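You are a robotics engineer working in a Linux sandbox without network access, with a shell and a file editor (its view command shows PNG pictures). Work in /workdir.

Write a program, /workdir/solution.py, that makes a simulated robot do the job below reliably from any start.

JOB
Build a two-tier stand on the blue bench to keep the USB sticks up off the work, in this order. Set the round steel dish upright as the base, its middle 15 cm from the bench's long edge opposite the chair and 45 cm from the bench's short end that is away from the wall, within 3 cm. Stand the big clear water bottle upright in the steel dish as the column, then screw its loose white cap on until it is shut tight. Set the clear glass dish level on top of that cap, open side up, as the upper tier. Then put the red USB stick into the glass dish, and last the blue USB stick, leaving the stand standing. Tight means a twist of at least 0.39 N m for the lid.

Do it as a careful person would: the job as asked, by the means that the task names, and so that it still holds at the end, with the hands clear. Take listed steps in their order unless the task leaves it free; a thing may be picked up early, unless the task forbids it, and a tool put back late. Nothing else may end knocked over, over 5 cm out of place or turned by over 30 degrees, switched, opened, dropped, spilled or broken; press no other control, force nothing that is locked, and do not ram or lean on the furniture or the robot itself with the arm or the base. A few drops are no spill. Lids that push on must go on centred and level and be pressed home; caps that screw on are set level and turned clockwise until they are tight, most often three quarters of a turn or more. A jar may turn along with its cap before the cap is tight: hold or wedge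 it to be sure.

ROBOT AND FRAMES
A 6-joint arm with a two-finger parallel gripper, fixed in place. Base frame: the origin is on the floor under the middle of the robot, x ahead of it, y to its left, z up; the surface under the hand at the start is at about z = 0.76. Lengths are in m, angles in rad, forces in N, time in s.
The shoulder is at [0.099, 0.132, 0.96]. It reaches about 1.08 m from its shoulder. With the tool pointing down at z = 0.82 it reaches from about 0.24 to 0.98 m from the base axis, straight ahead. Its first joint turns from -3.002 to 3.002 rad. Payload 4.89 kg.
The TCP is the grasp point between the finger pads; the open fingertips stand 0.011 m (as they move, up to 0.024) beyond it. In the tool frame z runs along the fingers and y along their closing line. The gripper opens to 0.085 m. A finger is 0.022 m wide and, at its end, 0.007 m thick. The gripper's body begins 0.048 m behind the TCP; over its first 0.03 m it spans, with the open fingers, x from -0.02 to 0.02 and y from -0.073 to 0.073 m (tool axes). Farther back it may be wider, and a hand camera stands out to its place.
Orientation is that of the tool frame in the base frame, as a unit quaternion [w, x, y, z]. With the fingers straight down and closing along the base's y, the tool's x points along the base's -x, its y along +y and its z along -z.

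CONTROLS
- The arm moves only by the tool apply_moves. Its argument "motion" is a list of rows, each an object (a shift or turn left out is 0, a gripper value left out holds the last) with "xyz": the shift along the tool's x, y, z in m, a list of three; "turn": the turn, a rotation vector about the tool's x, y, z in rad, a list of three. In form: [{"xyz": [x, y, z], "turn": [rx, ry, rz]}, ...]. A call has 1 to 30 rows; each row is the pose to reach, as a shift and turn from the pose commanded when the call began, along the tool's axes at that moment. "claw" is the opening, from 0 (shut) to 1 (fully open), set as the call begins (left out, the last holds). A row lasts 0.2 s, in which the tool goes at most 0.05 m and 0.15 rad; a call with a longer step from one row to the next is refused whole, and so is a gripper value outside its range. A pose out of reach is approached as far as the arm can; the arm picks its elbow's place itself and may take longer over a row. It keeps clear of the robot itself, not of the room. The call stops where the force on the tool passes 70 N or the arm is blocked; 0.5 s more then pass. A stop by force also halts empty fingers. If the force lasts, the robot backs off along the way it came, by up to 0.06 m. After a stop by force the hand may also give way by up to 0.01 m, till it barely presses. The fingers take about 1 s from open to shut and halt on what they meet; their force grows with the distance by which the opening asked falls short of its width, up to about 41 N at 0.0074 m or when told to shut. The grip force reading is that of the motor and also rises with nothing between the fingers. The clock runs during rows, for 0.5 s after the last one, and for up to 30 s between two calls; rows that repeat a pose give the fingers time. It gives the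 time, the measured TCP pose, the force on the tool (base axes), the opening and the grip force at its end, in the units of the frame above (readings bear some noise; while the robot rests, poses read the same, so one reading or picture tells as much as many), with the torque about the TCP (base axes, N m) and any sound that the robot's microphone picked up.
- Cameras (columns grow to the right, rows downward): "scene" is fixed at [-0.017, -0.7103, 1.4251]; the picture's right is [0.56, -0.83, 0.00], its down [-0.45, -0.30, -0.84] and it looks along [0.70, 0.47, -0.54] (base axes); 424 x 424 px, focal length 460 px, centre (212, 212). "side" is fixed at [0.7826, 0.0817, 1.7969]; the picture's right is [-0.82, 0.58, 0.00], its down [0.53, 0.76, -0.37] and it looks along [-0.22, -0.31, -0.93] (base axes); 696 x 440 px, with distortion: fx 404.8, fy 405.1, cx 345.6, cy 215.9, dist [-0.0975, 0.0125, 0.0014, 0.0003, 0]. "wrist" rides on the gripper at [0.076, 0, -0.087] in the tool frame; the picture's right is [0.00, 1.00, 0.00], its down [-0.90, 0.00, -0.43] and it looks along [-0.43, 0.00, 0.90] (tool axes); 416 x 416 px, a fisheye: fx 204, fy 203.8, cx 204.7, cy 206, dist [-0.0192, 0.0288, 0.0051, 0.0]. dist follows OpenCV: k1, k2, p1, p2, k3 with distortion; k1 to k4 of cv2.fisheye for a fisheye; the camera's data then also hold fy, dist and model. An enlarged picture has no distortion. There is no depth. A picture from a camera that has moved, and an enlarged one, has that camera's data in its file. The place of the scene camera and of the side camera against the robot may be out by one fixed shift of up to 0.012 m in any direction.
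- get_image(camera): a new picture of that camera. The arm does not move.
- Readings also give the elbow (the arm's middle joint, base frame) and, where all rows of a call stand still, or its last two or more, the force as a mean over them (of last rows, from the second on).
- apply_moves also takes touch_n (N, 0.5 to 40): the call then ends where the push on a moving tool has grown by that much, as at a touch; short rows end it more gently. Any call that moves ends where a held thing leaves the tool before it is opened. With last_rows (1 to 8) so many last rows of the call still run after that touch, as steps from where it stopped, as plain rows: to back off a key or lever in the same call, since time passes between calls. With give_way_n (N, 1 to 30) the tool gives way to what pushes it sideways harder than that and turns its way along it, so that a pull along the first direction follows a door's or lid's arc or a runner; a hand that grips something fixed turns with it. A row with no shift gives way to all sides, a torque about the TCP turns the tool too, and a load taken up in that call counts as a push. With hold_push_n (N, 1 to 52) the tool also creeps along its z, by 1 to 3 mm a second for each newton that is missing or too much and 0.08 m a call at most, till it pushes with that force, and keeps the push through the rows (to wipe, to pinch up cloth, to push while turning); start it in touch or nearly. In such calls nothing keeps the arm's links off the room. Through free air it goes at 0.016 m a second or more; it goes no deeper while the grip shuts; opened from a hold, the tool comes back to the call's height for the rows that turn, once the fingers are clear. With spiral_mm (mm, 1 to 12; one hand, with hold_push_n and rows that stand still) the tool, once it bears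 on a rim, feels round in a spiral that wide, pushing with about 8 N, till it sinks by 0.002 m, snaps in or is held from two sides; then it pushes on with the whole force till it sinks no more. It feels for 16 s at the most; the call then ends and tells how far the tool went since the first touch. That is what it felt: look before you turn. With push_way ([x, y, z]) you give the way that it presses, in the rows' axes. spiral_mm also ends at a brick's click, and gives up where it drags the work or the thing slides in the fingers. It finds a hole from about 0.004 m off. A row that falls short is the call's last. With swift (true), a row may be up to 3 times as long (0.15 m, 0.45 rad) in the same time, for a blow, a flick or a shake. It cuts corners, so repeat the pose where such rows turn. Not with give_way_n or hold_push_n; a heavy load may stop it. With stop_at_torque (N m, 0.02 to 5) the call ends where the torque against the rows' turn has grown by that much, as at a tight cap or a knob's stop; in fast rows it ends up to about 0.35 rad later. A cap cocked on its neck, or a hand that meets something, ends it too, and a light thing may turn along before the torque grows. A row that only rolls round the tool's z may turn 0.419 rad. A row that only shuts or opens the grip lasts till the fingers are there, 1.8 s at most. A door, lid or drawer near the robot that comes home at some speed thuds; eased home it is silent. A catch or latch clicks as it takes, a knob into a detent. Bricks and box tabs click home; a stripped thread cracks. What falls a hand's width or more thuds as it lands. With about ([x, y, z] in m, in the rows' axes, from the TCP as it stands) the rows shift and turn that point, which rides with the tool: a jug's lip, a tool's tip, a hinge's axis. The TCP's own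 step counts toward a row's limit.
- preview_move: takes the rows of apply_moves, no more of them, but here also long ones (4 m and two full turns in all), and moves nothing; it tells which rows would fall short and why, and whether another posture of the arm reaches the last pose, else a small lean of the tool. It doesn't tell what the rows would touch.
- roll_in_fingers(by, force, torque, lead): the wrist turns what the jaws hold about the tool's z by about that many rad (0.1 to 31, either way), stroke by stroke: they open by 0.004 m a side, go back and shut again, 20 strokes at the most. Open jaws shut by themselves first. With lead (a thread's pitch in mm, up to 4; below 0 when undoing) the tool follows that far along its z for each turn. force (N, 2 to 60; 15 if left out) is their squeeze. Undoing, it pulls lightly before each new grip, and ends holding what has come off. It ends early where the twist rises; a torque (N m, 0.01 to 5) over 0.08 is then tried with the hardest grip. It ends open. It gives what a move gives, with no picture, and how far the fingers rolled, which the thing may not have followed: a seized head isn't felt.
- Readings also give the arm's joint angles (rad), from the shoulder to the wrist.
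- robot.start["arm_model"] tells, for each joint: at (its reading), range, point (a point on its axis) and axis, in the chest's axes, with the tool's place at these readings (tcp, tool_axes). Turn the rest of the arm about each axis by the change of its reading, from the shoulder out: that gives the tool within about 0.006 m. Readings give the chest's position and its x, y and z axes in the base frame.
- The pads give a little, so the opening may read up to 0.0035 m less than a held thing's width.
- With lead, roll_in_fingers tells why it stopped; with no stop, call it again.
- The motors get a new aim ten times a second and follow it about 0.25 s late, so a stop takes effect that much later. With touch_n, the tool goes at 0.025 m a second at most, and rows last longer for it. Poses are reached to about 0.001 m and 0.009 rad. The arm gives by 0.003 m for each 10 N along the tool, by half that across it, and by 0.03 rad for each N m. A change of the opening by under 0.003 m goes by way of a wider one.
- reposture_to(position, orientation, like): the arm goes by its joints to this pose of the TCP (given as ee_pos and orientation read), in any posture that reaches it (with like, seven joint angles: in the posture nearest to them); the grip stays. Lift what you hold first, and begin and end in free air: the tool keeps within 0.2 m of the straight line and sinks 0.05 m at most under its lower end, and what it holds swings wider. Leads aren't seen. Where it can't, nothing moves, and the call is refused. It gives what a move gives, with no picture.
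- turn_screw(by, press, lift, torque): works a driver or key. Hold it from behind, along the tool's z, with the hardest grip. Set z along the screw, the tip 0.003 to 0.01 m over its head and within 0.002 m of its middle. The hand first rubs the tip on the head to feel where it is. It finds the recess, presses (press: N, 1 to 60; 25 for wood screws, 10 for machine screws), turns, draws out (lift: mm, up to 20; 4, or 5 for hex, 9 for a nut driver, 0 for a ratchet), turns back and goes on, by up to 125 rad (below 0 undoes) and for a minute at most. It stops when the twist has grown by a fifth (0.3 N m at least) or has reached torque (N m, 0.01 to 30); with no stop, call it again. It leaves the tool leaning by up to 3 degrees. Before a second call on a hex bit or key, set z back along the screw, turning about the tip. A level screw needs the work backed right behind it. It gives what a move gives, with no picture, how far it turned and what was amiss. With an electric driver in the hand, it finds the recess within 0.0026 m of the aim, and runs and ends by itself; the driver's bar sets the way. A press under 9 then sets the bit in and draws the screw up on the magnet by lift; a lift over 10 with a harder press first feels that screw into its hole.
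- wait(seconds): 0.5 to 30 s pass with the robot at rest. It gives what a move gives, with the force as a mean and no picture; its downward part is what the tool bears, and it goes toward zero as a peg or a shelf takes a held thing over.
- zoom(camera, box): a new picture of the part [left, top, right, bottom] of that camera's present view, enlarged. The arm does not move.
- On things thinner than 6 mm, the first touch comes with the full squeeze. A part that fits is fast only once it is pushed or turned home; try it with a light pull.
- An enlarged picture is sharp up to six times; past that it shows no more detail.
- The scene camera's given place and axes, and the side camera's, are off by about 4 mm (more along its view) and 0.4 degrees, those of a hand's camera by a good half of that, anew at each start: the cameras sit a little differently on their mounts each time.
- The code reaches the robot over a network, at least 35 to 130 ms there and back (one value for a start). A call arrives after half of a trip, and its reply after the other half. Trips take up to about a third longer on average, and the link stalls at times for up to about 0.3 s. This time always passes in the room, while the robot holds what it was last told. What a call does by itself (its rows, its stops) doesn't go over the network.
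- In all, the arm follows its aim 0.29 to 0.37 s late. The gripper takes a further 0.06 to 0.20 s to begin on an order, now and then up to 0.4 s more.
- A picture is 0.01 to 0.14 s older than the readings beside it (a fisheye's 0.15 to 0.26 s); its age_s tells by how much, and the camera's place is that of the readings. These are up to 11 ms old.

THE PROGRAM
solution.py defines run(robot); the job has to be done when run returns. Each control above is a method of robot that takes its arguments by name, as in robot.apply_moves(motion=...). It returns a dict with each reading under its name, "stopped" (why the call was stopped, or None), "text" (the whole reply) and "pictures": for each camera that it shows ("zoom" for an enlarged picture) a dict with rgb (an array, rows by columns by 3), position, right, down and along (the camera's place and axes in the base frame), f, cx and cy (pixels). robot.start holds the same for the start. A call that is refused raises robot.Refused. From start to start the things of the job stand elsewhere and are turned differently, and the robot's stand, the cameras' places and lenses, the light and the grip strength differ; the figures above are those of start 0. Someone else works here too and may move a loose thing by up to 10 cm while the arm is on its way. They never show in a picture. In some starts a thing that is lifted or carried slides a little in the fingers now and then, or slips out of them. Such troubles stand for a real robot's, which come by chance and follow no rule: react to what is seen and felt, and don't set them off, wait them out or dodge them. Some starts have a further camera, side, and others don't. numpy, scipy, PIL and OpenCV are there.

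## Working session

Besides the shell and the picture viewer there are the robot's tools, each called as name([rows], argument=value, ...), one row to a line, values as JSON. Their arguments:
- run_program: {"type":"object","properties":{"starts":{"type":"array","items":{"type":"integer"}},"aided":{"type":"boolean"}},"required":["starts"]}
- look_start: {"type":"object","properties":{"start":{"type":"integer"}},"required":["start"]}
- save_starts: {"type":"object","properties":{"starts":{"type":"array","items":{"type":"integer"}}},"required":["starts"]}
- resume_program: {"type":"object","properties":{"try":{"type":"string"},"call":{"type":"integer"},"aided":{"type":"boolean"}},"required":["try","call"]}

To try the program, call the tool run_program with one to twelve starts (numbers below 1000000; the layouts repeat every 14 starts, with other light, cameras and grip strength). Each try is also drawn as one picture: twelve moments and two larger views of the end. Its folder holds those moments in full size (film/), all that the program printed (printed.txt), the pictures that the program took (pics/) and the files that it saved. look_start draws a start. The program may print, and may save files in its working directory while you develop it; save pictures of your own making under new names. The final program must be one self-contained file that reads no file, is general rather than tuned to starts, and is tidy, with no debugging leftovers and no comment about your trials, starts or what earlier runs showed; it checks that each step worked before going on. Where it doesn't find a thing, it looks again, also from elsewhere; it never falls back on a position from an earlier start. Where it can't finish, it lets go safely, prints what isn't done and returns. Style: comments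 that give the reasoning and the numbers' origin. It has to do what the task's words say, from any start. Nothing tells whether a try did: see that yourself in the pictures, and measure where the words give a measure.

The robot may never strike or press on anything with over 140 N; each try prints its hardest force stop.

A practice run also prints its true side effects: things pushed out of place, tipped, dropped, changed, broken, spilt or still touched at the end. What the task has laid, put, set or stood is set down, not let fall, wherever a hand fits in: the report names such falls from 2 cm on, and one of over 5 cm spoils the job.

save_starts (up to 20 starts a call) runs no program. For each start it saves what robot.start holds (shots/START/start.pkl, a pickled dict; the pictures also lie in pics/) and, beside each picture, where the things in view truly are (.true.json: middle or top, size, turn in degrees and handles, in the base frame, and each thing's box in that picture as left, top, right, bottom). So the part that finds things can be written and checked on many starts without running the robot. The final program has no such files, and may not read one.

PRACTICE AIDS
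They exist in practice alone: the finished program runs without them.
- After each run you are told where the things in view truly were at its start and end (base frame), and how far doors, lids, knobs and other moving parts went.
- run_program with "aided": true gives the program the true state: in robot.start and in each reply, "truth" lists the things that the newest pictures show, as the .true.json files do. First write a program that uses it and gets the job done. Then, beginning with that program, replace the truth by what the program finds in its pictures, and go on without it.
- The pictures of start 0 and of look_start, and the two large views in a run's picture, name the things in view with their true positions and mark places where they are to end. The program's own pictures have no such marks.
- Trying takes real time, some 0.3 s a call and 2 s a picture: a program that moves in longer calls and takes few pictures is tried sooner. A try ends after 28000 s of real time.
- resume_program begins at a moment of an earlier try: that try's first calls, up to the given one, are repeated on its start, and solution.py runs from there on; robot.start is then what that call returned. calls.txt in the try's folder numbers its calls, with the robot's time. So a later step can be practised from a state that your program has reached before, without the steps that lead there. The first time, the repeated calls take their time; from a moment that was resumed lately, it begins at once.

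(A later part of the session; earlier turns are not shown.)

run_program(starts=[1000,1001,1002,1003,1004,1005,1006,1007,1008,1009,1010,1011])

```text
start 1000: the program ran to its end; ended at 630 s after 366 calls; force stops 0; side effects: none; picture: runs/033_start1000/film.png
truly, at the start (base frame, m): steel parts dish middle [0.697, -0.175, 0.768], turned 111.0 degrees; bare bench strip top [0.74, -0.55, 0.76], turned 90.0 degrees; distilled water bottle middle [0.84, 0.08, 0.854], turned 17.0 degrees; glass dish middle [0.678, -0.388, 0.775], turned -20.0 degrees; lid middle [0.72, 0.22, 0.768], turned 90.0 degrees; usb stick middle [0.764, 0.206, 0.764], turned 78.0 degrees; usb stick middle [0.853, -0.187, 0.764], turned 1.0 degrees
truly, at the end (base frame, m): steel parts dish middle [0.759, -0.049, 0.768], turned 124.0 degrees; bare bench strip top [0.74, -0.55, 0.76], turned 90.0 degrees; distilled water bottle middle [0.761, -0.051, 0.858], turned -7.0 degrees; glass dish middle [0.761, -0.052, 0.97], turned -38.0 degrees; lid middle [0.761, -0.051, 0.947], turned -60.0 degrees; usb stick middle [0.761, -0.051, 0.964], turned 30.0 degrees; usb stick middle [0.762, -0.051, 0.973], turned -50.0 degrees
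truly, parts that move: battery test button slides from 0 (shut) to 2 (open) mm: -0 at the start, -0 to -0 on the way, -0 at the end; soldering station dial turns from 0 (shut) to 240 (open) degrees: 0 at the start, 0 to 0 on the way, 0 at the end; soldering station power switch turns from -12 (shut) to 12 (open) degrees: -12 at the start, -12 to -12 on the way, -12 at the end; straight tweezers leg turns from 0 (shut) to 2 (open) degrees: -0 at the start, -0 to -0 on the way, -0 at the end
stand the bottle in it: it slipped out of the fingers
screw the cap on: the cap would not go onto the neck
The stand is built.

start 1001: the program ran to its end; ended at 478 s after 284 calls; force stops 0; side effects: none; picture: runs/033_start1001/film.png
truly, at the start (base frame, m): steel parts dish middle [0.642, -0.335, 0.768], turned 1.0 degrees; bare bench strip top [0.74, -0.6, 0.76], turned 90.0 degrees; distilled water bottle middle [0.711, 0.013, 0.854], turned 8.0 degrees; glass dish middle [0.71, -0.458, 0.775], turned -92.0 degrees; lid middle [0.72, 0.17, 0.768], turned 90.0 degrees; usb stick middle [0.636, 0.039, 0.764], turned -72.0 degrees; usb stick middle [0.748, -0.199, 0.764], turned -129.0 degrees
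truly, at the end (base frame, m): steel parts dish middle [0.757, -0.097, 0.768], turned 15.0 degrees; bare bench strip top [0.74, -0.6, 0.76], turned 90.0 degrees; distilled water bottle middle [0.758, -0.096, 0.858], turned -31.0 degrees; glass dish middle [0.759, -0.096, 0.97], turned -121.0 degrees; lid middle [0.758, -0.096, 0.947], turned -73.0 degrees; usb stick middle [0.758, -0.097, 0.964], turned -46.0 degrees; usb stick middle [0.758, -0.096, 0.973], turned -148.0 degrees
truly, parts that move: soldering station dial turns from 0 (shut) to 240 (open) degrees: 0 at the start, 0 to 0 on the way, 0 at the end; battery test button slides from 0 (shut) to 2 (open) mm: -0 at the start, -0 to -0 on the way, -0 at the end; straight tweezers leg turns from 0 (shut) to 2 (open) degrees: -0 at the start, -0 to -0 on the way, -0 at the end; soldering station power switch turns from -12 (shut) to 12 (open) degrees: -12 at the start, -12 to -12 on the way, -12 at the end
The stand is built.

start 1002: the program ran to its end; ended at 456 s after 266 calls; force stops 0; side effects: none; picture: runs/033_start1002/film.png
truly, at the start (base frame, m): steel parts dish middle [0.792, -0.121, 0.768], turned -123.0 degrees; bare bench strip top [0.74, -0.6, 0.76], turned 90.0 degrees; distilled water bottle middle [0.824, 0.012, 0.854], turned 72.0 degrees; glass dish middle [0.688, -0.343, 0.775], turned 16.0 degrees; lid middle [0.72, 0.17, 0.768], turned 90.0 degrees; usb stick middle [0.69, 0.24, 0.764], turned 104.0 degrees; usb stick middle [0.849, -0.409, 0.764], turned -61.0 degrees
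truly, at the end (base frame, m): steel parts dish middle [0.759, -0.098, 0.768], turned -124.0 degrees; bare bench strip top [0.74, -0.6, 0.76], turned 90.0 degrees; distilled water bottle middle [0.759, -0.1, 0.858], turned 26.0 degrees; glass dish middle [0.758, -0.1, 0.97], turned 20.0 degrees; lid middle [0.759, -0.1, 0.947], turned -20.0 degrees; usb stick middle [0.757, -0.101, 0.964], turned 165.0 degrees; usb stick middle [0.759, -0.101, 0.973], turned -91.0 degrees
truly, parts that move: soldering station dial turns from 0 (shut) to 240 (open) degrees: 0 at the start, 0 to 0 on the way, 0 at the end; battery test button slides from 0 (shut) to 2 (open) mm: -0 at the start, -0 to -0 on the way, -0 at the end; soldering station power switch turns from -12 (shut) to 12 (open) degrees: -12 at the start, -12 to -12 on the way, -12 at the end
The stand is built.

start 1003: the program ran to its end; ended at 574 s after 328 calls; force stops 0; side effects: none; picture: runs/033_start1003/film.png
truly, at the start (base frame, m): steel parts dish middle [0.669, -0.365, 0.768], turned 6.0 degrees; bare bench strip top [0.74, -0.6, 0.76], turned 90.0 degrees; distilled water bottle middle [0.738, 0.011, 0.854], turned -123.0 degrees; glass dish middle [0.814, -0.645, 0.775], turned 175.0 degrees; lid middle [0.72, 0.17, 0.768], turned 90.0 degrees; usb stick middle [0.648, -0.1, 0.764], turned -72.0 degrees; usb stick middle [0.688, -0.127, 0.764], turned 92.0 degrees
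truly, at the end (base frame, m): steel parts dish middle [0.758, -0.097, 0.768], turned 34.0 degrees; bare bench strip top [0.74, -0.6, 0.76], turned 90.0 degrees; distilled water bottle middle [0.758, -0.098, 0.858], turned -100.0 degrees; glass dish middle [0.759, -0.099, 0.97], turned -169.0 degrees; lid middle [0.758, -0.098, 0.947], turned -87.0 degrees; usb stick middle [0.76, -0.099, 0.964], turned -31.0 degrees; usb stick middle [0.759, -0.098, 0.973], turned 49.0 degrees
truly, parts that move: soldering station dial turns from 0 (shut) to 240 (open) degrees: 0 at the start, 0 to 0 on the way, 0 at the end; battery test button slides from 0 (shut) to 2 (open) mm: -0 at the start, -0 to -0 on the way, -0 at the end; soldering station power switch turns from -12 (shut) to 12 (open) degrees: -12 at the start, -12 to -12 on the way, -12 at the end; straight tweezers leg turns from 0 (shut) to 2 (open) degrees: -0 at the start, -0 to -0 on the way, -0 at the end
set the glass dish on the cap: the glass dish has slid in the fingers
The stand is built.

start 1004: the program ran to its end; ended at 437 s after 257 calls; force stops 0; side effects: none; picture: runs/033_start1004/film.png
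truly, at the start (base frame, m): steel parts dish middle [0.607, -0.27, 0.768], turned -117.0 degrees; bare bench strip top [0.69, -0.6, 0.76], turned 90.0 degrees; distilled water bottle middle [0.784, 0.223, 0.854], turned 46.0 degrees; glass dish middle [0.697, -0.54, 0.775], turned 48.0 degrees; lid middle [0.67, 0.17, 0.768], turned 90.0 degrees; usb stick middle [0.715, 0.133, 0.764], turned -91.0 degrees; usb stick middle [0.755, -0.357, 0.764], turned 144.0 degrees
truly, at the end (base frame, m): steel parts dish middle [0.708, -0.097, 0.768], turned -105.0 degrees; bare bench strip top [0.69, -0.6, 0.76], turned 90.0 degrees; distilled water bottle middle [0.707, -0.098, 0.858], turned 56.0 degrees; glass dish middle [0.708, -0.098, 0.97], turned 33.0 degrees; lid middle [0.707, -0.098, 0.947], turned -69.0 degrees; usb stick middle [0.709, -0.099, 0.964], turned -14.0 degrees; usb stick middle [0.708, -0.098, 0.973], turned 90.0 degrees
truly, parts that move: soldering station dial turns from 0 (shut) to 240 (open) degrees: 0 at the start, 0 to 0 on the way, 0 at the end; battery test button slides from 0 (shut) to 2 (open) mm: -0 at the start, -0 to -0 on the way, -0 at the end; straight tweezers leg turns from 0 (shut) to 2 (open) degrees: -0 at the start, -0 to -0 on the way, -0 at the end
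The stand is built.

start 1005: the program ran to its end; ended at 491 s after 292 calls; force stops 0; side effects: none; picture: runs/033_start1005/film.png
truly, at the start (base frame, m): steel parts dish middle [0.751, -0.337, 0.768], turned 85.0 degrees; bare bench strip top [0.74, -0.65, 0.76], turned 90.0 degrees; distilled water bottle middle [0.823, 0.126, 0.854], turned 138.0 degrees; glass dish middle [0.85, -0.534, 0.775], turned 4.0 degrees; lid middle [0.72, 0.12, 0.768], turned 90.0 degrees; usb stick middle [0.66, 0.111, 0.764], turned -66.0 degrees; usb stick middle [0.734, -0.236, 0.764], turned -172.0 degrees; charging pad plug middle [0.925, 0.2, 0.794], turned 90.0 degrees
truly, at the end (base frame, m): steel parts dish middle [0.76, -0.147, 0.768], turned 83.0 degrees; bare bench strip top [0.74, -0.65, 0.76], turned 90.0 degrees; distilled water bottle middle [0.761, -0.15, 0.858], turned 144.0 degrees; glass dish middle [0.761, -0.15, 0.97], turned -11.0 degrees; lid middle [0.761, -0.15, 0.947], turned -86.0 degrees; usb stick middle [0.761, -0.151, 0.964], turned -30.0 degrees; usb stick middle [0.76, -0.15, 0.973], turned -131.0 degrees; charging pad plug middle [0.925, 0.2, 0.794], turned 90.0 degrees
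truly, parts that move: soldering station dial turns from 0 (shut) to 240 (open) degrees: 0 at the start, 0 to 0 on the way, 0 at the end; battery test button slides from 0 (shut) to 2 (open) mm: -0 at the start, -0 to -0 on the way, -0 at the end; soldering station power switch turns from -12 (shut) to 12 (open) degrees: -12 at the start, -12 to -12 on the way, -12 at the end; straight tweezers leg turns from 0 (shut) to 2 (open) degrees: -0 at the start, -0 to -0 on the way, -0 at the end
put the blue stick in: the fingers missed the blue USB stick
The stand is built.

start 1006: the program ran to its end; ended at 554 s after 309 calls; force stops 0; side effects: none; picture: runs/033_start1006/film.png
truly, at the start (base frame, m): steel parts dish middle [0.725, -0.171, 0.768], turned 121.0 degrees; bare bench strip top [0.74, -0.55, 0.76], turned 90.0 degrees; distilled water bottle middle [0.792, 0.152, 0.854], turned -119.0 degrees; glass dish middle [0.8, -0.589, 0.775], turned -34.0 degrees; lid middle [0.72, 0.22, 0.768], turned 90.0 degrees; usb stick middle [0.63, -0.037, 0.764], turned -68.0 degrees; usb stick middle [0.849, -0.189, 0.764], turned 146.0 degrees
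truly, at the end (base frame, m): steel parts dish middle [0.76, -0.045, 0.768], turned 136.0 degrees; bare bench strip top [0.74, -0.55, 0.76], turned 90.0 degrees; distilled water bottle middle [0.758, -0.046, 0.858], turned -156.0 degrees; glass dish middle [0.759, -0.047, 0.97], turned -19.0 degrees; lid middle [0.758, -0.046, 0.947], turned -93.0 degrees; usb stick middle [0.76, -0.046, 0.964], turned -30.0 degrees; usb stick middle [0.759, -0.047, 0.973], turned -134.0 degrees
truly, parts that move: battery test button slides from 0 (shut) to 2 (open) mm: -0 at the start, -0 to -0 on the way, -0 at the end; soldering station dial turns from 0 (shut) to 240 (open) degrees: 0 at the start, 0 to 0 on the way, 0 at the end; soldering station power switch turns from -12 (shut) to 12 (open) degrees: -12 at the start, -12 to -12 on the way, -12 at the end; straight tweezers leg turns from 0 (shut) to 2 (open) degrees: -0 at the start, -0 to -0 on the way, -0 at the end
screw the cap on: the cap jammed on its thread
The stand is built.

start 1007: the program ran to its end; ended at 511 s after 305 calls; force stops 0; side effects: none; picture: runs/033_start1007/film.png
truly, at the start (base frame, m): steel parts dish middle [0.833, -0.332, 0.768], turned 97.0 degrees; bare bench strip top [0.74, -0.6, 0.76], turned 90.0 degrees; distilled water bottle middle [0.651, 0.225, 0.854], turned -1.0 degrees; glass dish middle [0.728, -0.557, 0.775], turned 169.0 degrees; lid middle [0.72, 0.17, 0.768], turned 90.0 degrees; usb stick middle [0.633, 0.017, 0.764], turned 68.0 degrees; usb stick middle [0.67, -0.12, 0.764], turned 158.0 degrees; lid middle [0.92, -0.335, 0.878], turned 100.0 degrees
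truly, at the end (base frame, m): steel parts dish middle [0.76, -0.095, 0.768], turned 94.0 degrees; bare bench strip top [0.74, -0.6, 0.76], turned 90.0 degrees; distilled water bottle middle [0.762, -0.094, 0.858], turned 1.0 degrees; glass dish middle [0.766, -0.093, 0.97], turned 142.0 degrees; lid middle [0.762, -0.094, 0.947], turned -88.0 degrees; usb stick middle [0.766, -0.093, 0.964], turned 26.0 degrees; usb stick middle [0.766, -0.092, 0.973], turned 126.0 degrees; lid middle [0.92, -0.335, 0.878], turned 100.0 degrees
truly, parts that move: soldering station dial turns from 0 (shut) to 240 (open) degrees: 0 at the start, 0 to 0 on the way, 0 at the end; battery test button slides from 0 (shut) to 2 (open) mm: -0 at the start, -0 to -0 on the way, -0 at the end; soldering station power switch turns from -12 (shut) to 12 (open) degrees: -12 at the start, -12 to -12 on the way, -12 at the end; straight tweezers leg turns from 0 (shut) to 2 (open) degrees: -0 at the start, -0 to -0 on the way, -0 at the end
stand the bottle in it: it slipped out of the fingers
The stand is built.

start 1008: the program ran to its end; ended at 425 s after 254 calls; force stops 0; side effects: none; picture: runs/033_start1008/film.png
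truly, at the start (base frame, m): steel parts dish middle [0.713, -0.139, 0.768], turned -83.0 degrees; bare bench strip top [0.69, -0.6, 0.76], turned 90.0 degrees; distilled water bottle middle [0.764, 0.024, 0.854], turned -66.0 degrees; glass dish middle [0.616, -0.594, 0.775], turned -82.0 degrees; lid middle [0.67, 0.17, 0.768], turned 90.0 degrees; usb stick middle [0.682, 0.089, 0.764], turned -91.0 degrees; usb stick middle [0.79, -0.262, 0.764], turned 78.0 degrees
truly, at the end (base frame, m): steel parts dish middle [0.708, -0.096, 0.768], turned -83.0 degrees; bare bench strip top [0.69, -0.6, 0.76], turned 90.0 degrees; distilled water bottle middle [0.711, -0.097, 0.858], turned -109.0 degrees; glass dish middle [0.711, -0.097, 0.97], turned -97.0 degrees; lid middle [0.711, -0.097, 0.947], turned -1.0 degrees; usb stick middle [0.71, -0.098, 0.964], turned -16.0 degrees; usb stick middle [0.71, -0.096, 0.973], turned 85.0 degrees
truly, parts that move: soldering station dial turns from 0 (shut) to 240 (open) degrees: 0 at the start, 0 to 0 on the way, 0 at the end; soldering station power switch turns from -12 (shut) to 12 (open) degrees: -12 at the start, -12 to -12 on the way, -12 at the end; battery test button slides from 0 (shut) to 2 (open) mm: -0 at the start, -0 to -0 on the way, -0 at the end; straight tweezers leg turns from 0 (shut) to 2 (open) degrees: -0 at the start, -0 to -0 on the way, -0 at the end
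The stand is built.

start 1009: the program ran to its end; ended at 493 s after 289 calls; force stops 0; side effects: none; picture: runs/033_start1009/film.png
truly, at the start (base frame, m): steel parts dish middle [0.736, -0.241, 0.768], turned -86.0 degrees; bare bench strip top [0.74, -0.65, 0.76], turned 90.0 degrees; distilled water bottle middle [0.765, -0.048, 0.854], turned -165.0 degrees; glass dish middle [0.658, -0.651, 0.775], turned 55.0 degrees; lid middle [0.72, 0.12, 0.768], turned 90.0 degrees; usb stick middle [0.653, 0.148, 0.764], turned 92.0 degrees; usb stick middle [0.768, -0.375, 0.764], turned 162.0 degrees
truly, at the end (base frame, m): steel parts dish middle [0.757, -0.148, 0.768], turned -73.0 degrees; bare bench strip top [0.74, -0.65, 0.76], turned 90.0 degrees; distilled water bottle middle [0.761, -0.149, 0.858], turned 172.0 degrees; glass dish middle [0.761, -0.15, 0.97], turned 52.0 degrees; lid middle [0.761, -0.149, 0.947], turned -63.0 degrees; usb stick middle [0.76, -0.148, 0.964], turned 168.0 degrees; usb stick middle [0.76, -0.148, 0.973], turned 90.0 degrees
truly, parts that move: soldering station dial turns from 0 (shut) to 240 (open) degrees: 0 at the start, 0 to 0 on the way, 0 at the end; battery test button slides from 0 (shut) to 2 (open) mm: -0 at the start, -0 to -0 on the way, -0 at the end; soldering station power switch turns from -12 (shut) to 12 (open) degrees: -12 at the start, -12 to -12 on the way, -12 at the end; straight tweezers leg turns from 0 (shut) to 2 (open) degrees: -0 at the start, -0 to -0 on the way, -0 at the end
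stand the bottle in it: the water bottle has slid in the fingers
The stand is built.

start 1010: the program ran to its end; ended at 439 s after 270 calls; force stops 0; side effects: none; picture: runs/033_start1010/film.png
truly, at the start (base frame, m): steel parts dish middle [0.754, -0.15, 0.768], turned -166.0 degrees; bare bench strip top [0.74, -0.55, 0.76], turned 90.0 degrees; distilled water bottle middle [0.732, 0.083, 0.854], turned 102.0 degrees; glass dish middle [0.753, -0.595, 0.775], turned -179.0 degrees; lid middle [0.72, 0.22, 0.768], turned 90.0 degrees; usb stick middle [0.631, -0.007, 0.764], turned -42.0 degrees; usb stick middle [0.801, -0.281, 0.764], turned 57.0 degrees
truly, at the end (base frame, m): steel parts dish middle [0.759, -0.047, 0.768], turned -152.0 degrees; bare bench strip top [0.74, -0.55, 0.76], turned 90.0 degrees; distilled water bottle middle [0.761, -0.048, 0.858], turned 78.0 degrees; glass dish middle [0.76, -0.047, 0.97], turned -149.0 degrees; lid middle [0.761, -0.048, 0.947], turned -73.0 degrees; usb stick middle [0.76, -0.048, 0.964], turned -16.0 degrees; usb stick middle [0.76, -0.047, 0.973], turned 86.0 degrees
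truly, parts that move: soldering station dial turns from 0 (shut) to 240 (open) degrees: 0 at the start, 0 to 0 on the way, 0 at the end; battery test button slides from 0 (shut) to 2 (open) mm: -0 at the start, -0 to -0 on the way, -0 at the end; soldering station power switch turns from -12 (shut) to 12 (open) degrees: -12 at the start, -12 to -12 on the way, -12 at the end; straight tweezers leg turns from 0 (shut) to 2 (open) degrees: -0 at the start, -0 to -0 on the way, -0 at the end
put the blue stick in: the fingers missed the blue USB stick
The stand is built.

start 1011: the program ran to its end; ended at 452 s after 270 calls; force stops 0; side effects: none; picture: runs/033_start1011/film.png
truly, at the start (base frame, m): steel parts dish middle [0.881, -0.128, 0.768], turned -165.0 degrees; bare bench strip top [0.79, -0.6, 0.76], turned 90.0 degrees; distilled water bottle middle [0.871, 0.114, 0.854], turned -161.0 degrees; glass dish middle [0.811, -0.583, 0.775], turned 172.0 degrees; lid middle [0.77, 0.17, 0.768], turned 90.0 degrees; usb stick middle [0.719, -0.108, 0.764], turned 70.0 degrees; usb stick middle [0.896, -0.255, 0.764], turned 85.0 degrees
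truly, at the end (base frame, m): steel parts dish middle [0.81, -0.096, 0.768], turned -165.0 degrees; bare bench strip top [0.79, -0.6, 0.76], turned 90.0 degrees; distilled water bottle middle [0.81, -0.097, 0.858], turned -93.0 degrees; glass dish middle [0.809, -0.097, 0.97], turned -173.0 degrees; lid middle [0.81, -0.097, 0.947], turned -99.0 degrees; usb stick middle [0.809, -0.097, 0.964], turned 165.0 degrees; usb stick middle [0.81, -0.096, 0.973], turned 86.0 degrees
truly, parts that move: battery test button slides from 0 (shut) to 2 (open) mm: -0 at the start, -0 to -0 on the way, -0 at the end; soldering station dial turns from 0 (shut) to 240 (open) degrees: 0 at the start, 0 to 0 on the way, 0 at the end; soldering station power switch turns from -12 (shut) to 12 (open) degrees: -12 at the start, -12 to -12 on the way, -12 at the end; straight tweezers leg turns from 0 (shut) to 2 (open) degrees: -0 at the start, -0 to -0 on the way, -0 at the end
The stand is built.
```

```bash
cd /workdir && cmp solution.py final_solution.py && echo same && wc -l solution.py && ls runs | tail -20 && ls runs/033_start1000
```

```text
same
1387 solution.py
030_start65
030_start66
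030_start67
031_start0
031_start2
031_start3
032_start2
032_start6
033_start1000
033_start1001
033_start1002
033_start1003
033_start1004
033_start1005
033_start1006
033_start1007
033_start1008
033_start1009
033_start1010
033_start1011
calls.txt
film
film.png
pics
printed.txt
solution.py
```

```bash
cd /workdir && sed -n 1,420p solution.py
```

```text
"""Build a two-tier stand on the blue bench: steel dish, capped bottle, glass dish, two USB sticks.

Everything is found with the hand camera. A sweep along the bench gives its corner, the things of
the job and a map of the clutter; each thing is then measured again close up just before it is
taken, in the fingers just before it is set down, and once more where it stands.
Lengths are in m, angles in rad, forces in N.
"""
from dataclasses import dataclass, replace

import cv2
import numpy as np
from scipy.ndimage import distance_transform_edt, map_coordinates
from scipy.optimize import least_squares
from scipy.spatial.transform import Rotation

UP = np.array([0.0, 0.0, 1.0])
TOOL_DOWN = np.diag([-1.0, 1.0, -1.0])      # fingers down, closing along the base's y


def rot(vector):
    return Rotation.from_rotvec(vector).as_matrix()


def heading(angle):
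    return np.array([np.cos(angle), np.sin(angle), 0.0])


def ramp(x, zero, one):
    return np.clip((x - zero) / (one - zero), 0.0, 1.0)


# ------------------------------------------------------------------------------------ pictures

def project(pic, points):
    """Pixel (column, row) of base-frame points, in a fisheye picture or an enlarged one."""
    d = np.asarray(points) - pic["position"]
    x, y, z = d @ pic["right"], d @ pic["down"], d @ pic["along"]
    if pic.get("model") == "fisheye":
        r = np.hypot(x, y) + 1e-12
        t = np.arctan2(r, z)
        scale = t * (1 + sum(k * t ** (2 * i + 2) for i, k in enumerate(pic["dist"]))) / r
    else:
        scale = 1 / np.maximum(z, 1e-6)
    return np.stack([pic["cx"] + pic["f"] * x * scale,
                     pic["cy"] + pic.get("fy", pic["f"]) * y * scale], -1)


def relative_colours(pic):
    """Log of each pixel's colour over the bench's, which takes out exposure and colour cast."""
    if "relative" not in pic:
        rgb = pic["rgb"].astype(np.float32) + 4
        r, g, b = np.moveaxis(rgb, -1, 0)
        blue = (b > 1.55 * r) & (b > 1.2 * g) & (b > 110)
        bench = np.median(rgb[blue], 0) if blue.mean() > 0.01 else np.float32([95, 145, 225])
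        pic["relative"] = np.log(rgb / bench)
    return pic["relative"]


def sample(pic, points):
    """Relative colours at a 2-D array of points, and which of them the picture shows."""
    px = project(pic, points).astype(np.float32) - 0.5      # pixel centres lie at halves
    rows, cols = pic["rgb"].shape[:2]
    seen = (px.min(-1) > 1) & (px[..., 0] < cols - 2) & (px[..., 1] < pic.get("free_rows", rows - 2))
    if pic.get("model") == "fisheye":                       # black beyond the lens's circle
        seen &= np.hypot(px[..., 0] - pic["cx"], px[..., 1] - pic["cy"]) < 1.03 * pic["f"]
    colours = cv2.remap(relative_colours(pic), px[..., 0], px[..., 1], cv2.INTER_LINEAR,
                        borderMode=cv2.BORDER_REPLICATE)
    return colours, seen


def colour_classes(colours):
    """Memberships from 0 to 1. Measured tint (red over blue, against the bench's): bench and its
    shadows 0, glass 0.15, blue stick up to 0.6, white and steel 0.85, red stick 1.7."""
    r, light, b = np.moveaxis(colours, -1, 0)
    tint = r - b
    grey = ramp(tint, 0.4, 0.6) * ramp(tint, 1.35, 1.15) * ramp(light, -1.3, -1.0)
    return {"bench": ramp(tint, 0.6, 0.45) * ramp(light, -0.75, -0.55),
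            "hazy": ramp(tint, 0.03, 0.12) * ramp(tint, 0.95, 0.75) * ramp(light, -0.5, -0.3),
            "bluish": ramp(tint, 0.75, 0.6) * ramp(light, -0.95, -0.75),
            "dark": ramp(light, -0.75, -1.0),
            "grey": grey,
            "white": grey * ramp(light, -0.05, 0.15),
            "red": ramp(tint, 0.95, 1.25) * ramp(r - light, 0.65, 0.85)}


def local_contrast(colours, seen, res):
    """Colours against those of the bare bench within 4 cm, since the sheen shifts them as much as
    the blue stick does."""
    bare = (colour_classes(colours)["bench"] * seen * (abs(colours[..., 0] - colours[..., 2]) < 0.4))[..., None]
    box = (int(0.08 / res) | 1,) * 2
    sums = cv2.blur(np.dstack([colours * bare, bare]), box, borderType=cv2.BORDER_CONSTANT)
    return colours - sums[..., :3] / (sums[..., 3:] + 1e-3)


def edge_field(colours):
    """Edge direction as a doubled angle (either contrast counts), scaled by the edges nearby so
    that the faint rim of glass weighs as much as a white cap's."""
    smooth = cv2.GaussianBlur(colours, (0, 0), 0.9)
    gradient = (cv2.Sobel(smooth, -1, 0, 1) + 1j * cv2.Sobel(smooth, -1, 1, 0)) / 8
    energy = (np.abs(gradient) ** 2).sum(-1)
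    floor = 0.007 ** 2                                      # some three times the grain's slope
    field = (gradient ** 2).sum(-1) / (0.5 * energy + cv2.GaussianBlur(energy, (0, 0), 2.0) + floor)
    return {"edge_cos": field.real, "edge_sin": field.imag}


# A shape is a list of terms (cue, height over the thing's foot, points, normals, weight): what a
# picture should show at those points when it is flattened onto the plane at that height. The
# positive weights add up to about 1; a negative one marks where that cue must not go on.

def circle(radius, z, weight, half_arc=np.pi):
    a = np.linspace(-half_arc, half_arc, 360, endpoint=False)
    return "edge", z, radius * np.exp(1j * a), a, weight


def band(cue, inner, outer, z, weight):
    grid = np.add.outer(*np.outer([1, 1j], np.linspace(-outer, outer, 241))).ravel()
    return cue, z, grid[(abs(grid) >= inner) & (abs(grid) <= outer)], None, weight


def patch(cue, x0, x1, half_width, z, weight, skip=0.0):
    grid = np.add.outer(np.linspace(x0, x1, 161), 1j * np.linspace(-half_width, half_width, 81)).ravel()
    return cue, z, grid[abs(grid.imag) >= skip], None, weight


def sides(x0, x1, half_width, z, weight):
    x = np.linspace(x0, x1, 120)
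    return "edge", z, np.r_[x + 1j * half_width, x - 1j * half_width], np.full(240, np.pi / 2), weight


def end(x, half_width, z, weight):
    return "edge", z, x + 1j * np.linspace(-half_width, half_width, 60), np.zeros(60), weight


def flat_stick(cue):
    """A 45 x 18 mm coloured body and a 13 x 12 mm steel plug, which points along +x."""
    z = 0.006
    return [patch(cue, -0.028, 0.015, 0.008, z, 0.45), patch("grey", 0.017, 0.028, 0.005, z, 0.2),
            patch(cue, -0.028, 0.028, 0.016, z, -0.45, skip=0.011),
            patch(cue, -0.036, -0.031, 0.008, z, -0.1), patch("grey", 0.031, 0.036, 0.005, z, -0.05),
            sides(-0.025, 0.013, 0.009, z, 0.2), end(-0.029, 0.006, z, 0.075), end(0.029, 0.005, z, 0.075)]


def stick_on_edge(cue):
    """On its edge the body is 9 mm wide, with bare bench where a flat one would go on."""
    z = 0.012
    return [patch(cue, -0.028, 0.015, 0.004, z, 0.45), patch("grey", 0.017, 0.028, 0.0015, z, 0.2),
            patch(cue, -0.026, 0.013, 0.009, z, -0.55, skip=0.0065),
            patch("grey", 0.017, 0.028, 0.007, z, -0.2, skip=0.0045),
            patch(cue, -0.036, -0.031, 0.004, z, -0.1), sides(-0.025, 0.013, 0.005, z, 0.35)]


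def kernel(points, weights, res, reach):
    """The weighted points spread bilinearly over a square grid."""
    size = 2 * reach + 1
    x, y = points.real / res + reach, points.imag / res + reach
    i, j = x.astype(int), y.astype(int)
    out = sum(np.bincount((i + di) * size + j + dj, weights * wi * wj, size * size)
              for di, wi in ((0, 1 - (x - i)), (1, x - i)) for dj, wj in ((0, 1 - (y - j)), (1, y - j)))
    return out.reshape(size, size).astype(np.float32)


def plane_grid(origin, axes, counts, res):
    u, v = (np.arange(-n, n + 1) * res for n in counts)
    return origin + u[:, None, None] * axes[:, 0] + v[None, :, None] * axes[:, 1]


def plane_cues(pics, grid):
    """Each cue on a grid of points, as a mean over the pictures that show the point."""
    total, count = {}, 0
    for pic in pics:
        colours, seen = sample(pic, grid)
        count = count + seen
        cues = colour_classes(colours) | edge_field(colours)
        # The blue stick is 0.15 to 0.35 darker than the bench beside it, and unlike a shadow it is
        # also 0.1 to 0.3 more purple. The bench's blue is often clipped, so no test rests on that.
        r, g, b = np.moveaxis(local_contrast(colours, seen, np.linalg.norm(grid[0, 1] - grid[0, 0])), -1, 0)
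        cues["navy"] = cues["bluish"] * ramp(r - g, 0.03, 0.1) * ramp(np.minimum(g, b), -0.04, -0.11)
        for cue, value in cues.items():
            total[cue] = total.get(cue, 0) + value * seen
    return {cue: (value / np.maximum(count, 1)).astype(np.float32) for cue, value in total.items()}


def summit(values):
    """Offset of a parabola's top from the middle of three values."""
    bend = values[0] - 2 * values[1] + values[2]
    return float(np.clip(0.5 * (values[0] - values[2]) / bend, -1, 1)) if bend < 0 else 0.0


def match(pics, shape, origin, half, res, angles=(0.0,), axes=np.eye(3), count=1):
    """The best places for a shape's foot within `half` of origin, on the plane of the first two
    axes, as a list of (score, point, angle). A perfect match scores about 1."""
    reach = int(max(abs(term[2]).max() for term in shape) / res) + 2
    counts = (np.broadcast_to(half, 2) / res).astype(int) + 1
    grid = plane_grid(origin, axes, counts + reach, res)
    cues = {z: plane_cues(pics, grid + z * axes[:, 2]) for z in {term[1] for term in shape}}
    scores = []
    for angle in angles:
        kernels = {}
        for cue, z, points, normals, weight in shape:
            parts = {cue: 1.0} if normals is None else {"edge_cos": np.cos(2 * (normals + angle)),
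                                                        "edge_sin": np.sin(2 * (normals + angle))}
            for part, w in parts.items():
                k = kernel(points * np.exp(1j * angle), w * weight / len(points), res, reach)
                kernels[z, part] = kernels.get((z, part), 0) + k
        scores.append(sum(cv2.filter2D(cues[z][part], -1, k) for (z, part), k in kernels.items()))
    scores = np.array(scores)
    best = np.full(grid.shape[:2], -np.inf)
    best[reach:-reach, reach:-reach] = scores.max(0)[reach:-reach, reach:-reach]
    found = []
    for _ in range(count):
        i, j = np.unravel_index(best.argmax(), best.shape)
        a = scores[:, i, j].argmax()
        shift = summit(scores[a, i - 1:i + 2, j]) * axes[:, 0] + summit(scores[a, i, j - 1:j + 2]) * axes[:, 1]
        angle = angles[a]
        if 0 < a < len(angles) - 1:
            angle += summit(scores[a - 1:a + 2, i, j]) * (angles[1] - angles[0])
        found.append((float(best[i, j]), grid[i, j] + res * shift, angle))
        best[np.linalg.norm(grid - grid[i, j], axis=-1) < 0.03] = -np.inf
    return found


# ------------------------------------------------------------------------------------- the arm

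FULL_OPEN = 0.085
PALM = 0.048                                # behind the TCP
CAMERA = np.array([0.076, 0.0, -0.087])     # the hand camera in the tool frame
# From the arm's model: first axis in the chest frame, TCP to wrist, the wrist's two offsets, and
# upper arm plus forearm (0.817) less a margin from the stretched-out elbow.
SHOULDER, HAND_LENGTH, WRIST_SIDE, WRIST_BACK, STRETCH = np.array([0.06, 0, 0]), 0.242, 0.134, 0.1, 0.802
ROLL_LIMIT = 2.8                            # of the last joint's 3.05 either way


class Setback(Exception):
    """A step did not go as planned; it is tried again from a fresh look."""


def fingertip(opening):
    """How far the tips stand beyond the TCP: they swing on 57 mm links, from 0.024 to 0.011."""
    return 0.024 - 0.057 + np.sqrt(0.057 ** 2 - (opening / 2 - 0.0065) ** 2)


def attitude(yaw, lean):
    return rot([lean[0], lean[1], 0.0]) @ rot(yaw * UP) @ TOOL_DOWN


def hand_spheres(opening):
    """The gripper, camera and flange as rows of (x, y, z, radius) in the tool frame, from their
    stated sizes: fingers 22 mm wide and 7 mm thick, knuckles out to 73 mm when open."""
    tip, pad = fingertip(opening), opening / 2
    knuckle = 0.046 + 0.01 * opening / FULL_OPEN
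    finger = [(x, pad + 0.004, tip - d, 0.005) for x in (-0.007, 0.007) for d in (0.005, 0.014)]
    finger += [(0, pad + 0.009, tip - 0.024, 0.012), (0, pad + 0.012, tip - 0.042, 0.016),
               (0, (pad + 0.014 + knuckle) / 2, -0.042, 0.018), (0, knuckle, -0.064, 0.018),
               (0, 0.038, -0.085, 0.022)]
    body = [(0, 0, z, 0.043) for z in (-0.09, -0.12, -0.15, -0.18, -0.21)]
    camera = [(*CAMERA, 0.031), (0.05, 0, -0.11, 0.025)]
    return np.array(finger + [(x, -y, z, r) for x, y, z, r in finger] + body + camera)


class Arm:
    """Moves to base-frame poses and takes calibrated pictures."""

    def __init__(self, robot):
        self.robot = robot
        self.read(robot.start)
        self.aim = self.p, self.R
        self.shoulder = np.array(robot.start["chest position"]) + SHOULDER
        self.opening = self.width
        self.held_width = None              # set while the fingers hold something
        self.camera_error = np.zeros(6)     # shift and turn in the camera's own axes
        self.lens = robot.get_image(camera="wrist")["pictures"]["wrist"]
        self.mount = (self.R.T @ (self.lens["position"] - self.p),
                      self.R.T @ np.column_stack([self.lens[k] for k in ("right", "down", "along")]))

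    def read(self, reply):
        w, x, y, z = reply["orientation"]
        self.p, self.R = np.array(reply["ee_pos"]), Rotation.from_quat([x, y, z, w]).as_matrix()
        self.width, self.force, self.torque = reply["width"], np.array(reply["force"]), np.array(reply["ft_torque"])
        return reply["stopped"]

    def wrist(self, p, R):
        """For poses (N x 3, N x 3 x 3): first joint, last joint, the reach left to spare, and
        points along the wrist housings and the forearm's end."""
        centre = p - HAND_LENGTH * R[:, :, 2]
        d = centre - self.shoulder
        radius = np.maximum(np.hypot(d[:, 0], d[:, 1]), 2 * WRIST_SIDE)
        first = np.arctan2(d[:, 1], d[:, 0]) - np.arcsin(WRIST_SIDE / radius)
        side = np.column_stack([-np.sin(first), np.cos(first), 0 * first])
        outward = np.cross(R[:, :, 2], side)
        outward /= np.linalg.norm(outward, axis=1)[:, None]
        last = np.arctan2((outward * R[:, :, 1]).sum(1), -(outward * R[:, :, 0]).sum(1))
        inner = centre - WRIST_BACK * outward
        forearm = inner - WRIST_SIDE * side
        spare = STRETCH - np.linalg.norm(forearm - self.shoulder, axis=1)
        points = [centre + 0.02 * outward, centre - 0.03 * outward, centre - 0.065 * outward]
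        points += [inner + s * side for s in (0.02, -0.02, -0.06, -0.1, -0.14)]
        return first, last, spare, np.stack(points, 1)

    def roll(self):
        return self.wrist(self.p[None], self.R[None])[1][0]

    def angles(self, p, R):
        """Yaw and lean of a pose, with the yaw unwound to where the last joint can follow."""
        axis = np.cross(-UP, R[:, 2])
        lean = axis * np.arcsin(np.linalg.norm(axis)) / (np.linalg.norm(axis) + 1e-12)
        flat = rot(lean).T @ R @ TOOL_DOWN
        yaw = np.arctan2(flat[1, 0], flat[0, 0])
        first, last = (a[0] for a in self.wrist(p[None], R[None])[:2])
        return np.array([yaw + 2 * np.pi * np.round((first - last - yaw) / (2 * np.pi)), *lean[:2]])

    def between(self, start, goal, shares):
        a, b = self.angles(*start), self.angles(*goal)
        yaw, *lean = (a + np.outer(shares, b - a)).T
        return (start[0] + np.outer(shares, goal[0] - start[0]),
                rot(np.column_stack([*lean, 0 * yaw])) @ rot(np.outer(yaw, UP)) @ TOOL_DOWN)

    def rows(self, motion, **options):
        """One call. Returns whether it was stopped; a thing lost on the way is a setback."""
        stopped = self.read(self.robot.apply_moves(motion=motion, **options))
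        # Rows count from the commanded pose, which the arm rounds to about 1 mm and half a degree.
        # So it is tracked here, and only drawn a little toward each reading.
        p, R = self.aim
        p, R = p + R @ motion[-1].get("xyz", np.zeros(3)), R @ rot(motion[-1].get("turn", np.zeros(3)))
        off = Rotation.from_matrix(self.R @ R.T).as_rotvec()
        trust = 1.0 if np.linalg.norm(self.p - p) > 0.0015 or np.linalg.norm(off) > 0.015 else 0.3
        self.aim = p + trust * (self.p - p), rot(trust * off) @ R
        lost = "left the tool" in (stopped or "")
        if self.held_width and (lost or self.width < self.held_width - 0.003):
            self.held_width = None
            raise Setback("it slipped out of the fingers")
        return bool(stopped) and not lost

    def move(self, p, R=None, speed=0.2, touch=None):
        """Go straight to a pose, easing in and out. Returns whether a touch ended the move."""
        goal = np.asarray(p, float), self.aim[1] if R is None else R
        options = {} if touch is None else {"touch_n": touch}
        whole = 0               # calls that went all the way; a second one makes up for a bad miss
        for _ in range(12):
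            here, axes = self.aim
            distance = np.linalg.norm(goal[0] - here)
            turn = np.linalg.norm(self.angles(*goal) - self.angles(here, axes))
            if whole == 2 or whole and distance < 0.0025 and turn < 0.015:
                break
            steps = max(distance / (0.2 * speed), turn / 0.13, 1e-6)    # a row: 0.2 s, at most 0.15 rad
            share = min(1.0, 24 / steps)                                # a call: 30 rows, with the easing
            whole += share == 1
            count = int(np.ceil(steps * share - 1e-9))
            pace = np.ones(count) if touch or count < 2 else np.r_[0.25, 0.6, np.ones(count - 1), 0.8, 0.4, 0.1]
            points, turns = self.between(self.aim, goal, share * np.cumsum(pace) / pace.sum())
            shifts, turns = (points - here) @ axes, Rotation.from_matrix(axes.T @ turns).as_rotvec()
            motion = [{"xyz": xyz, "turn": by} for xyz, by in zip(shifts.tolist(), turns.tolist())]
            if self.rows(motion, **options):
                if touch is None:
                    raise Setback("the arm met something on its way")
                return True
        if np.linalg.norm(goal[0] - self.p) > 0.01:
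            raise Setback("the arm fell short of a pose")
        return False

    def set_opening(self, opening):
        if opening > self.opening:
            self.held_width = None
        if abs(opening - self.opening) > 1e-3:
            self.opening = opening
            self.rows([{}], claw=min(1.0, opening / FULL_OPEN))

    def placed(self, pic, error=None):
        """The picture with the camera's pose worked out from the tool's. The pose that comes with a
        picture is a mm or two off in the base frame, which no calibration of the mount takes out."""
        error = self.camera_error if error is None else error
        (p, R), (offset, axes) = pic["tool"], self.mount
        right, down, along = (R @ axes @ rot(error[3:])).T
        return dict(pic, position=p + R @ (offset + axes @ error[:3]), right=right, down=down, along=along)

    def settle(self):
        """A fisheye picture is up to 0.26 s older than its pose, so the hand must have been still."""
        self.rows([{}])

    def wide_picture(self):
        self.settle()
        pic = self.robot.get_image(camera="wrist")["pictures"]["wrist"]
        return self.placed(dict(pic, tool=(self.p, self.R), free_rows=226))     # below that, the fingers

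    def close_picture(self, point, radius):
        """An enlarged picture of the ball of that radius round a point."""
        self.settle()
        lens = self.placed(dict(self.lens, tool=(self.p, self.R)))
        size = lens["rgb"].shape[0]
        half = lens["f"] * np.arctan(radius / np.linalg.norm(point - lens["position"]))
        half = int(np.clip(half, size / 12, size / 3))      # sharp up to six times
        u, v = np.clip(project(lens, point), half, size - half).astype(int).tolist()
        pic = self.robot.zoom(camera="wrist", box=[u - half, v - half, u + half, v + half])["pictures"]["zoom"]
        return self.placed(dict(pic, tool=lens["tool"]))

# ---------------------------------------------------------------------------------- the things

STEEL, BOTTLE, CAP, GLASS, RED, BLUE = ("steel dish", "water bottle", "white cap", "glass dish",
                                        "red USB stick", "blue USB stick")
UPTURNED, ROLLED = "upturned cap", "cap on its side"
ON_EDGE = {RED: "red USB stick on its edge", BLUE: "blue USB stick on its edge"}
LIES = [(CAP, UPTURNED, ROLLED), *ON_EDGE.items()]      # the ways in which a fallen thing may come to rest
# Heights over each thing's own foot, measured from calibrated close-ups and by touch.
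STEEL_FLOOR, GLASS_FLOOR, GLASS_RIM = 0.004, 0.004, 0.0305
COLLAR, MOUTH, SHUT_TOP = 0.1722, 0.188, 0.1915     # the bottle's white ring, its mouth, its shut cap
CAP_HEIGHT, STICK_HALF, STICK_HEIGHT = 0.016, 0.029, 0.009


@dataclass
class Grip:
    """The tool's pose in a thing's own frame."""
    p: np.ndarray
    R: np.ndarray
    width: float                # what the fingers read on it
    opening: float              # on the way in and out
    cost: float
    final: bool                 # fit for the thing's place in the stand, not just to move it aside

    def pose(self, foot, turn):
        """The tool's pose when the thing has this foot and rotation."""
        return foot + turn @ self.p, turn @ self.R
```

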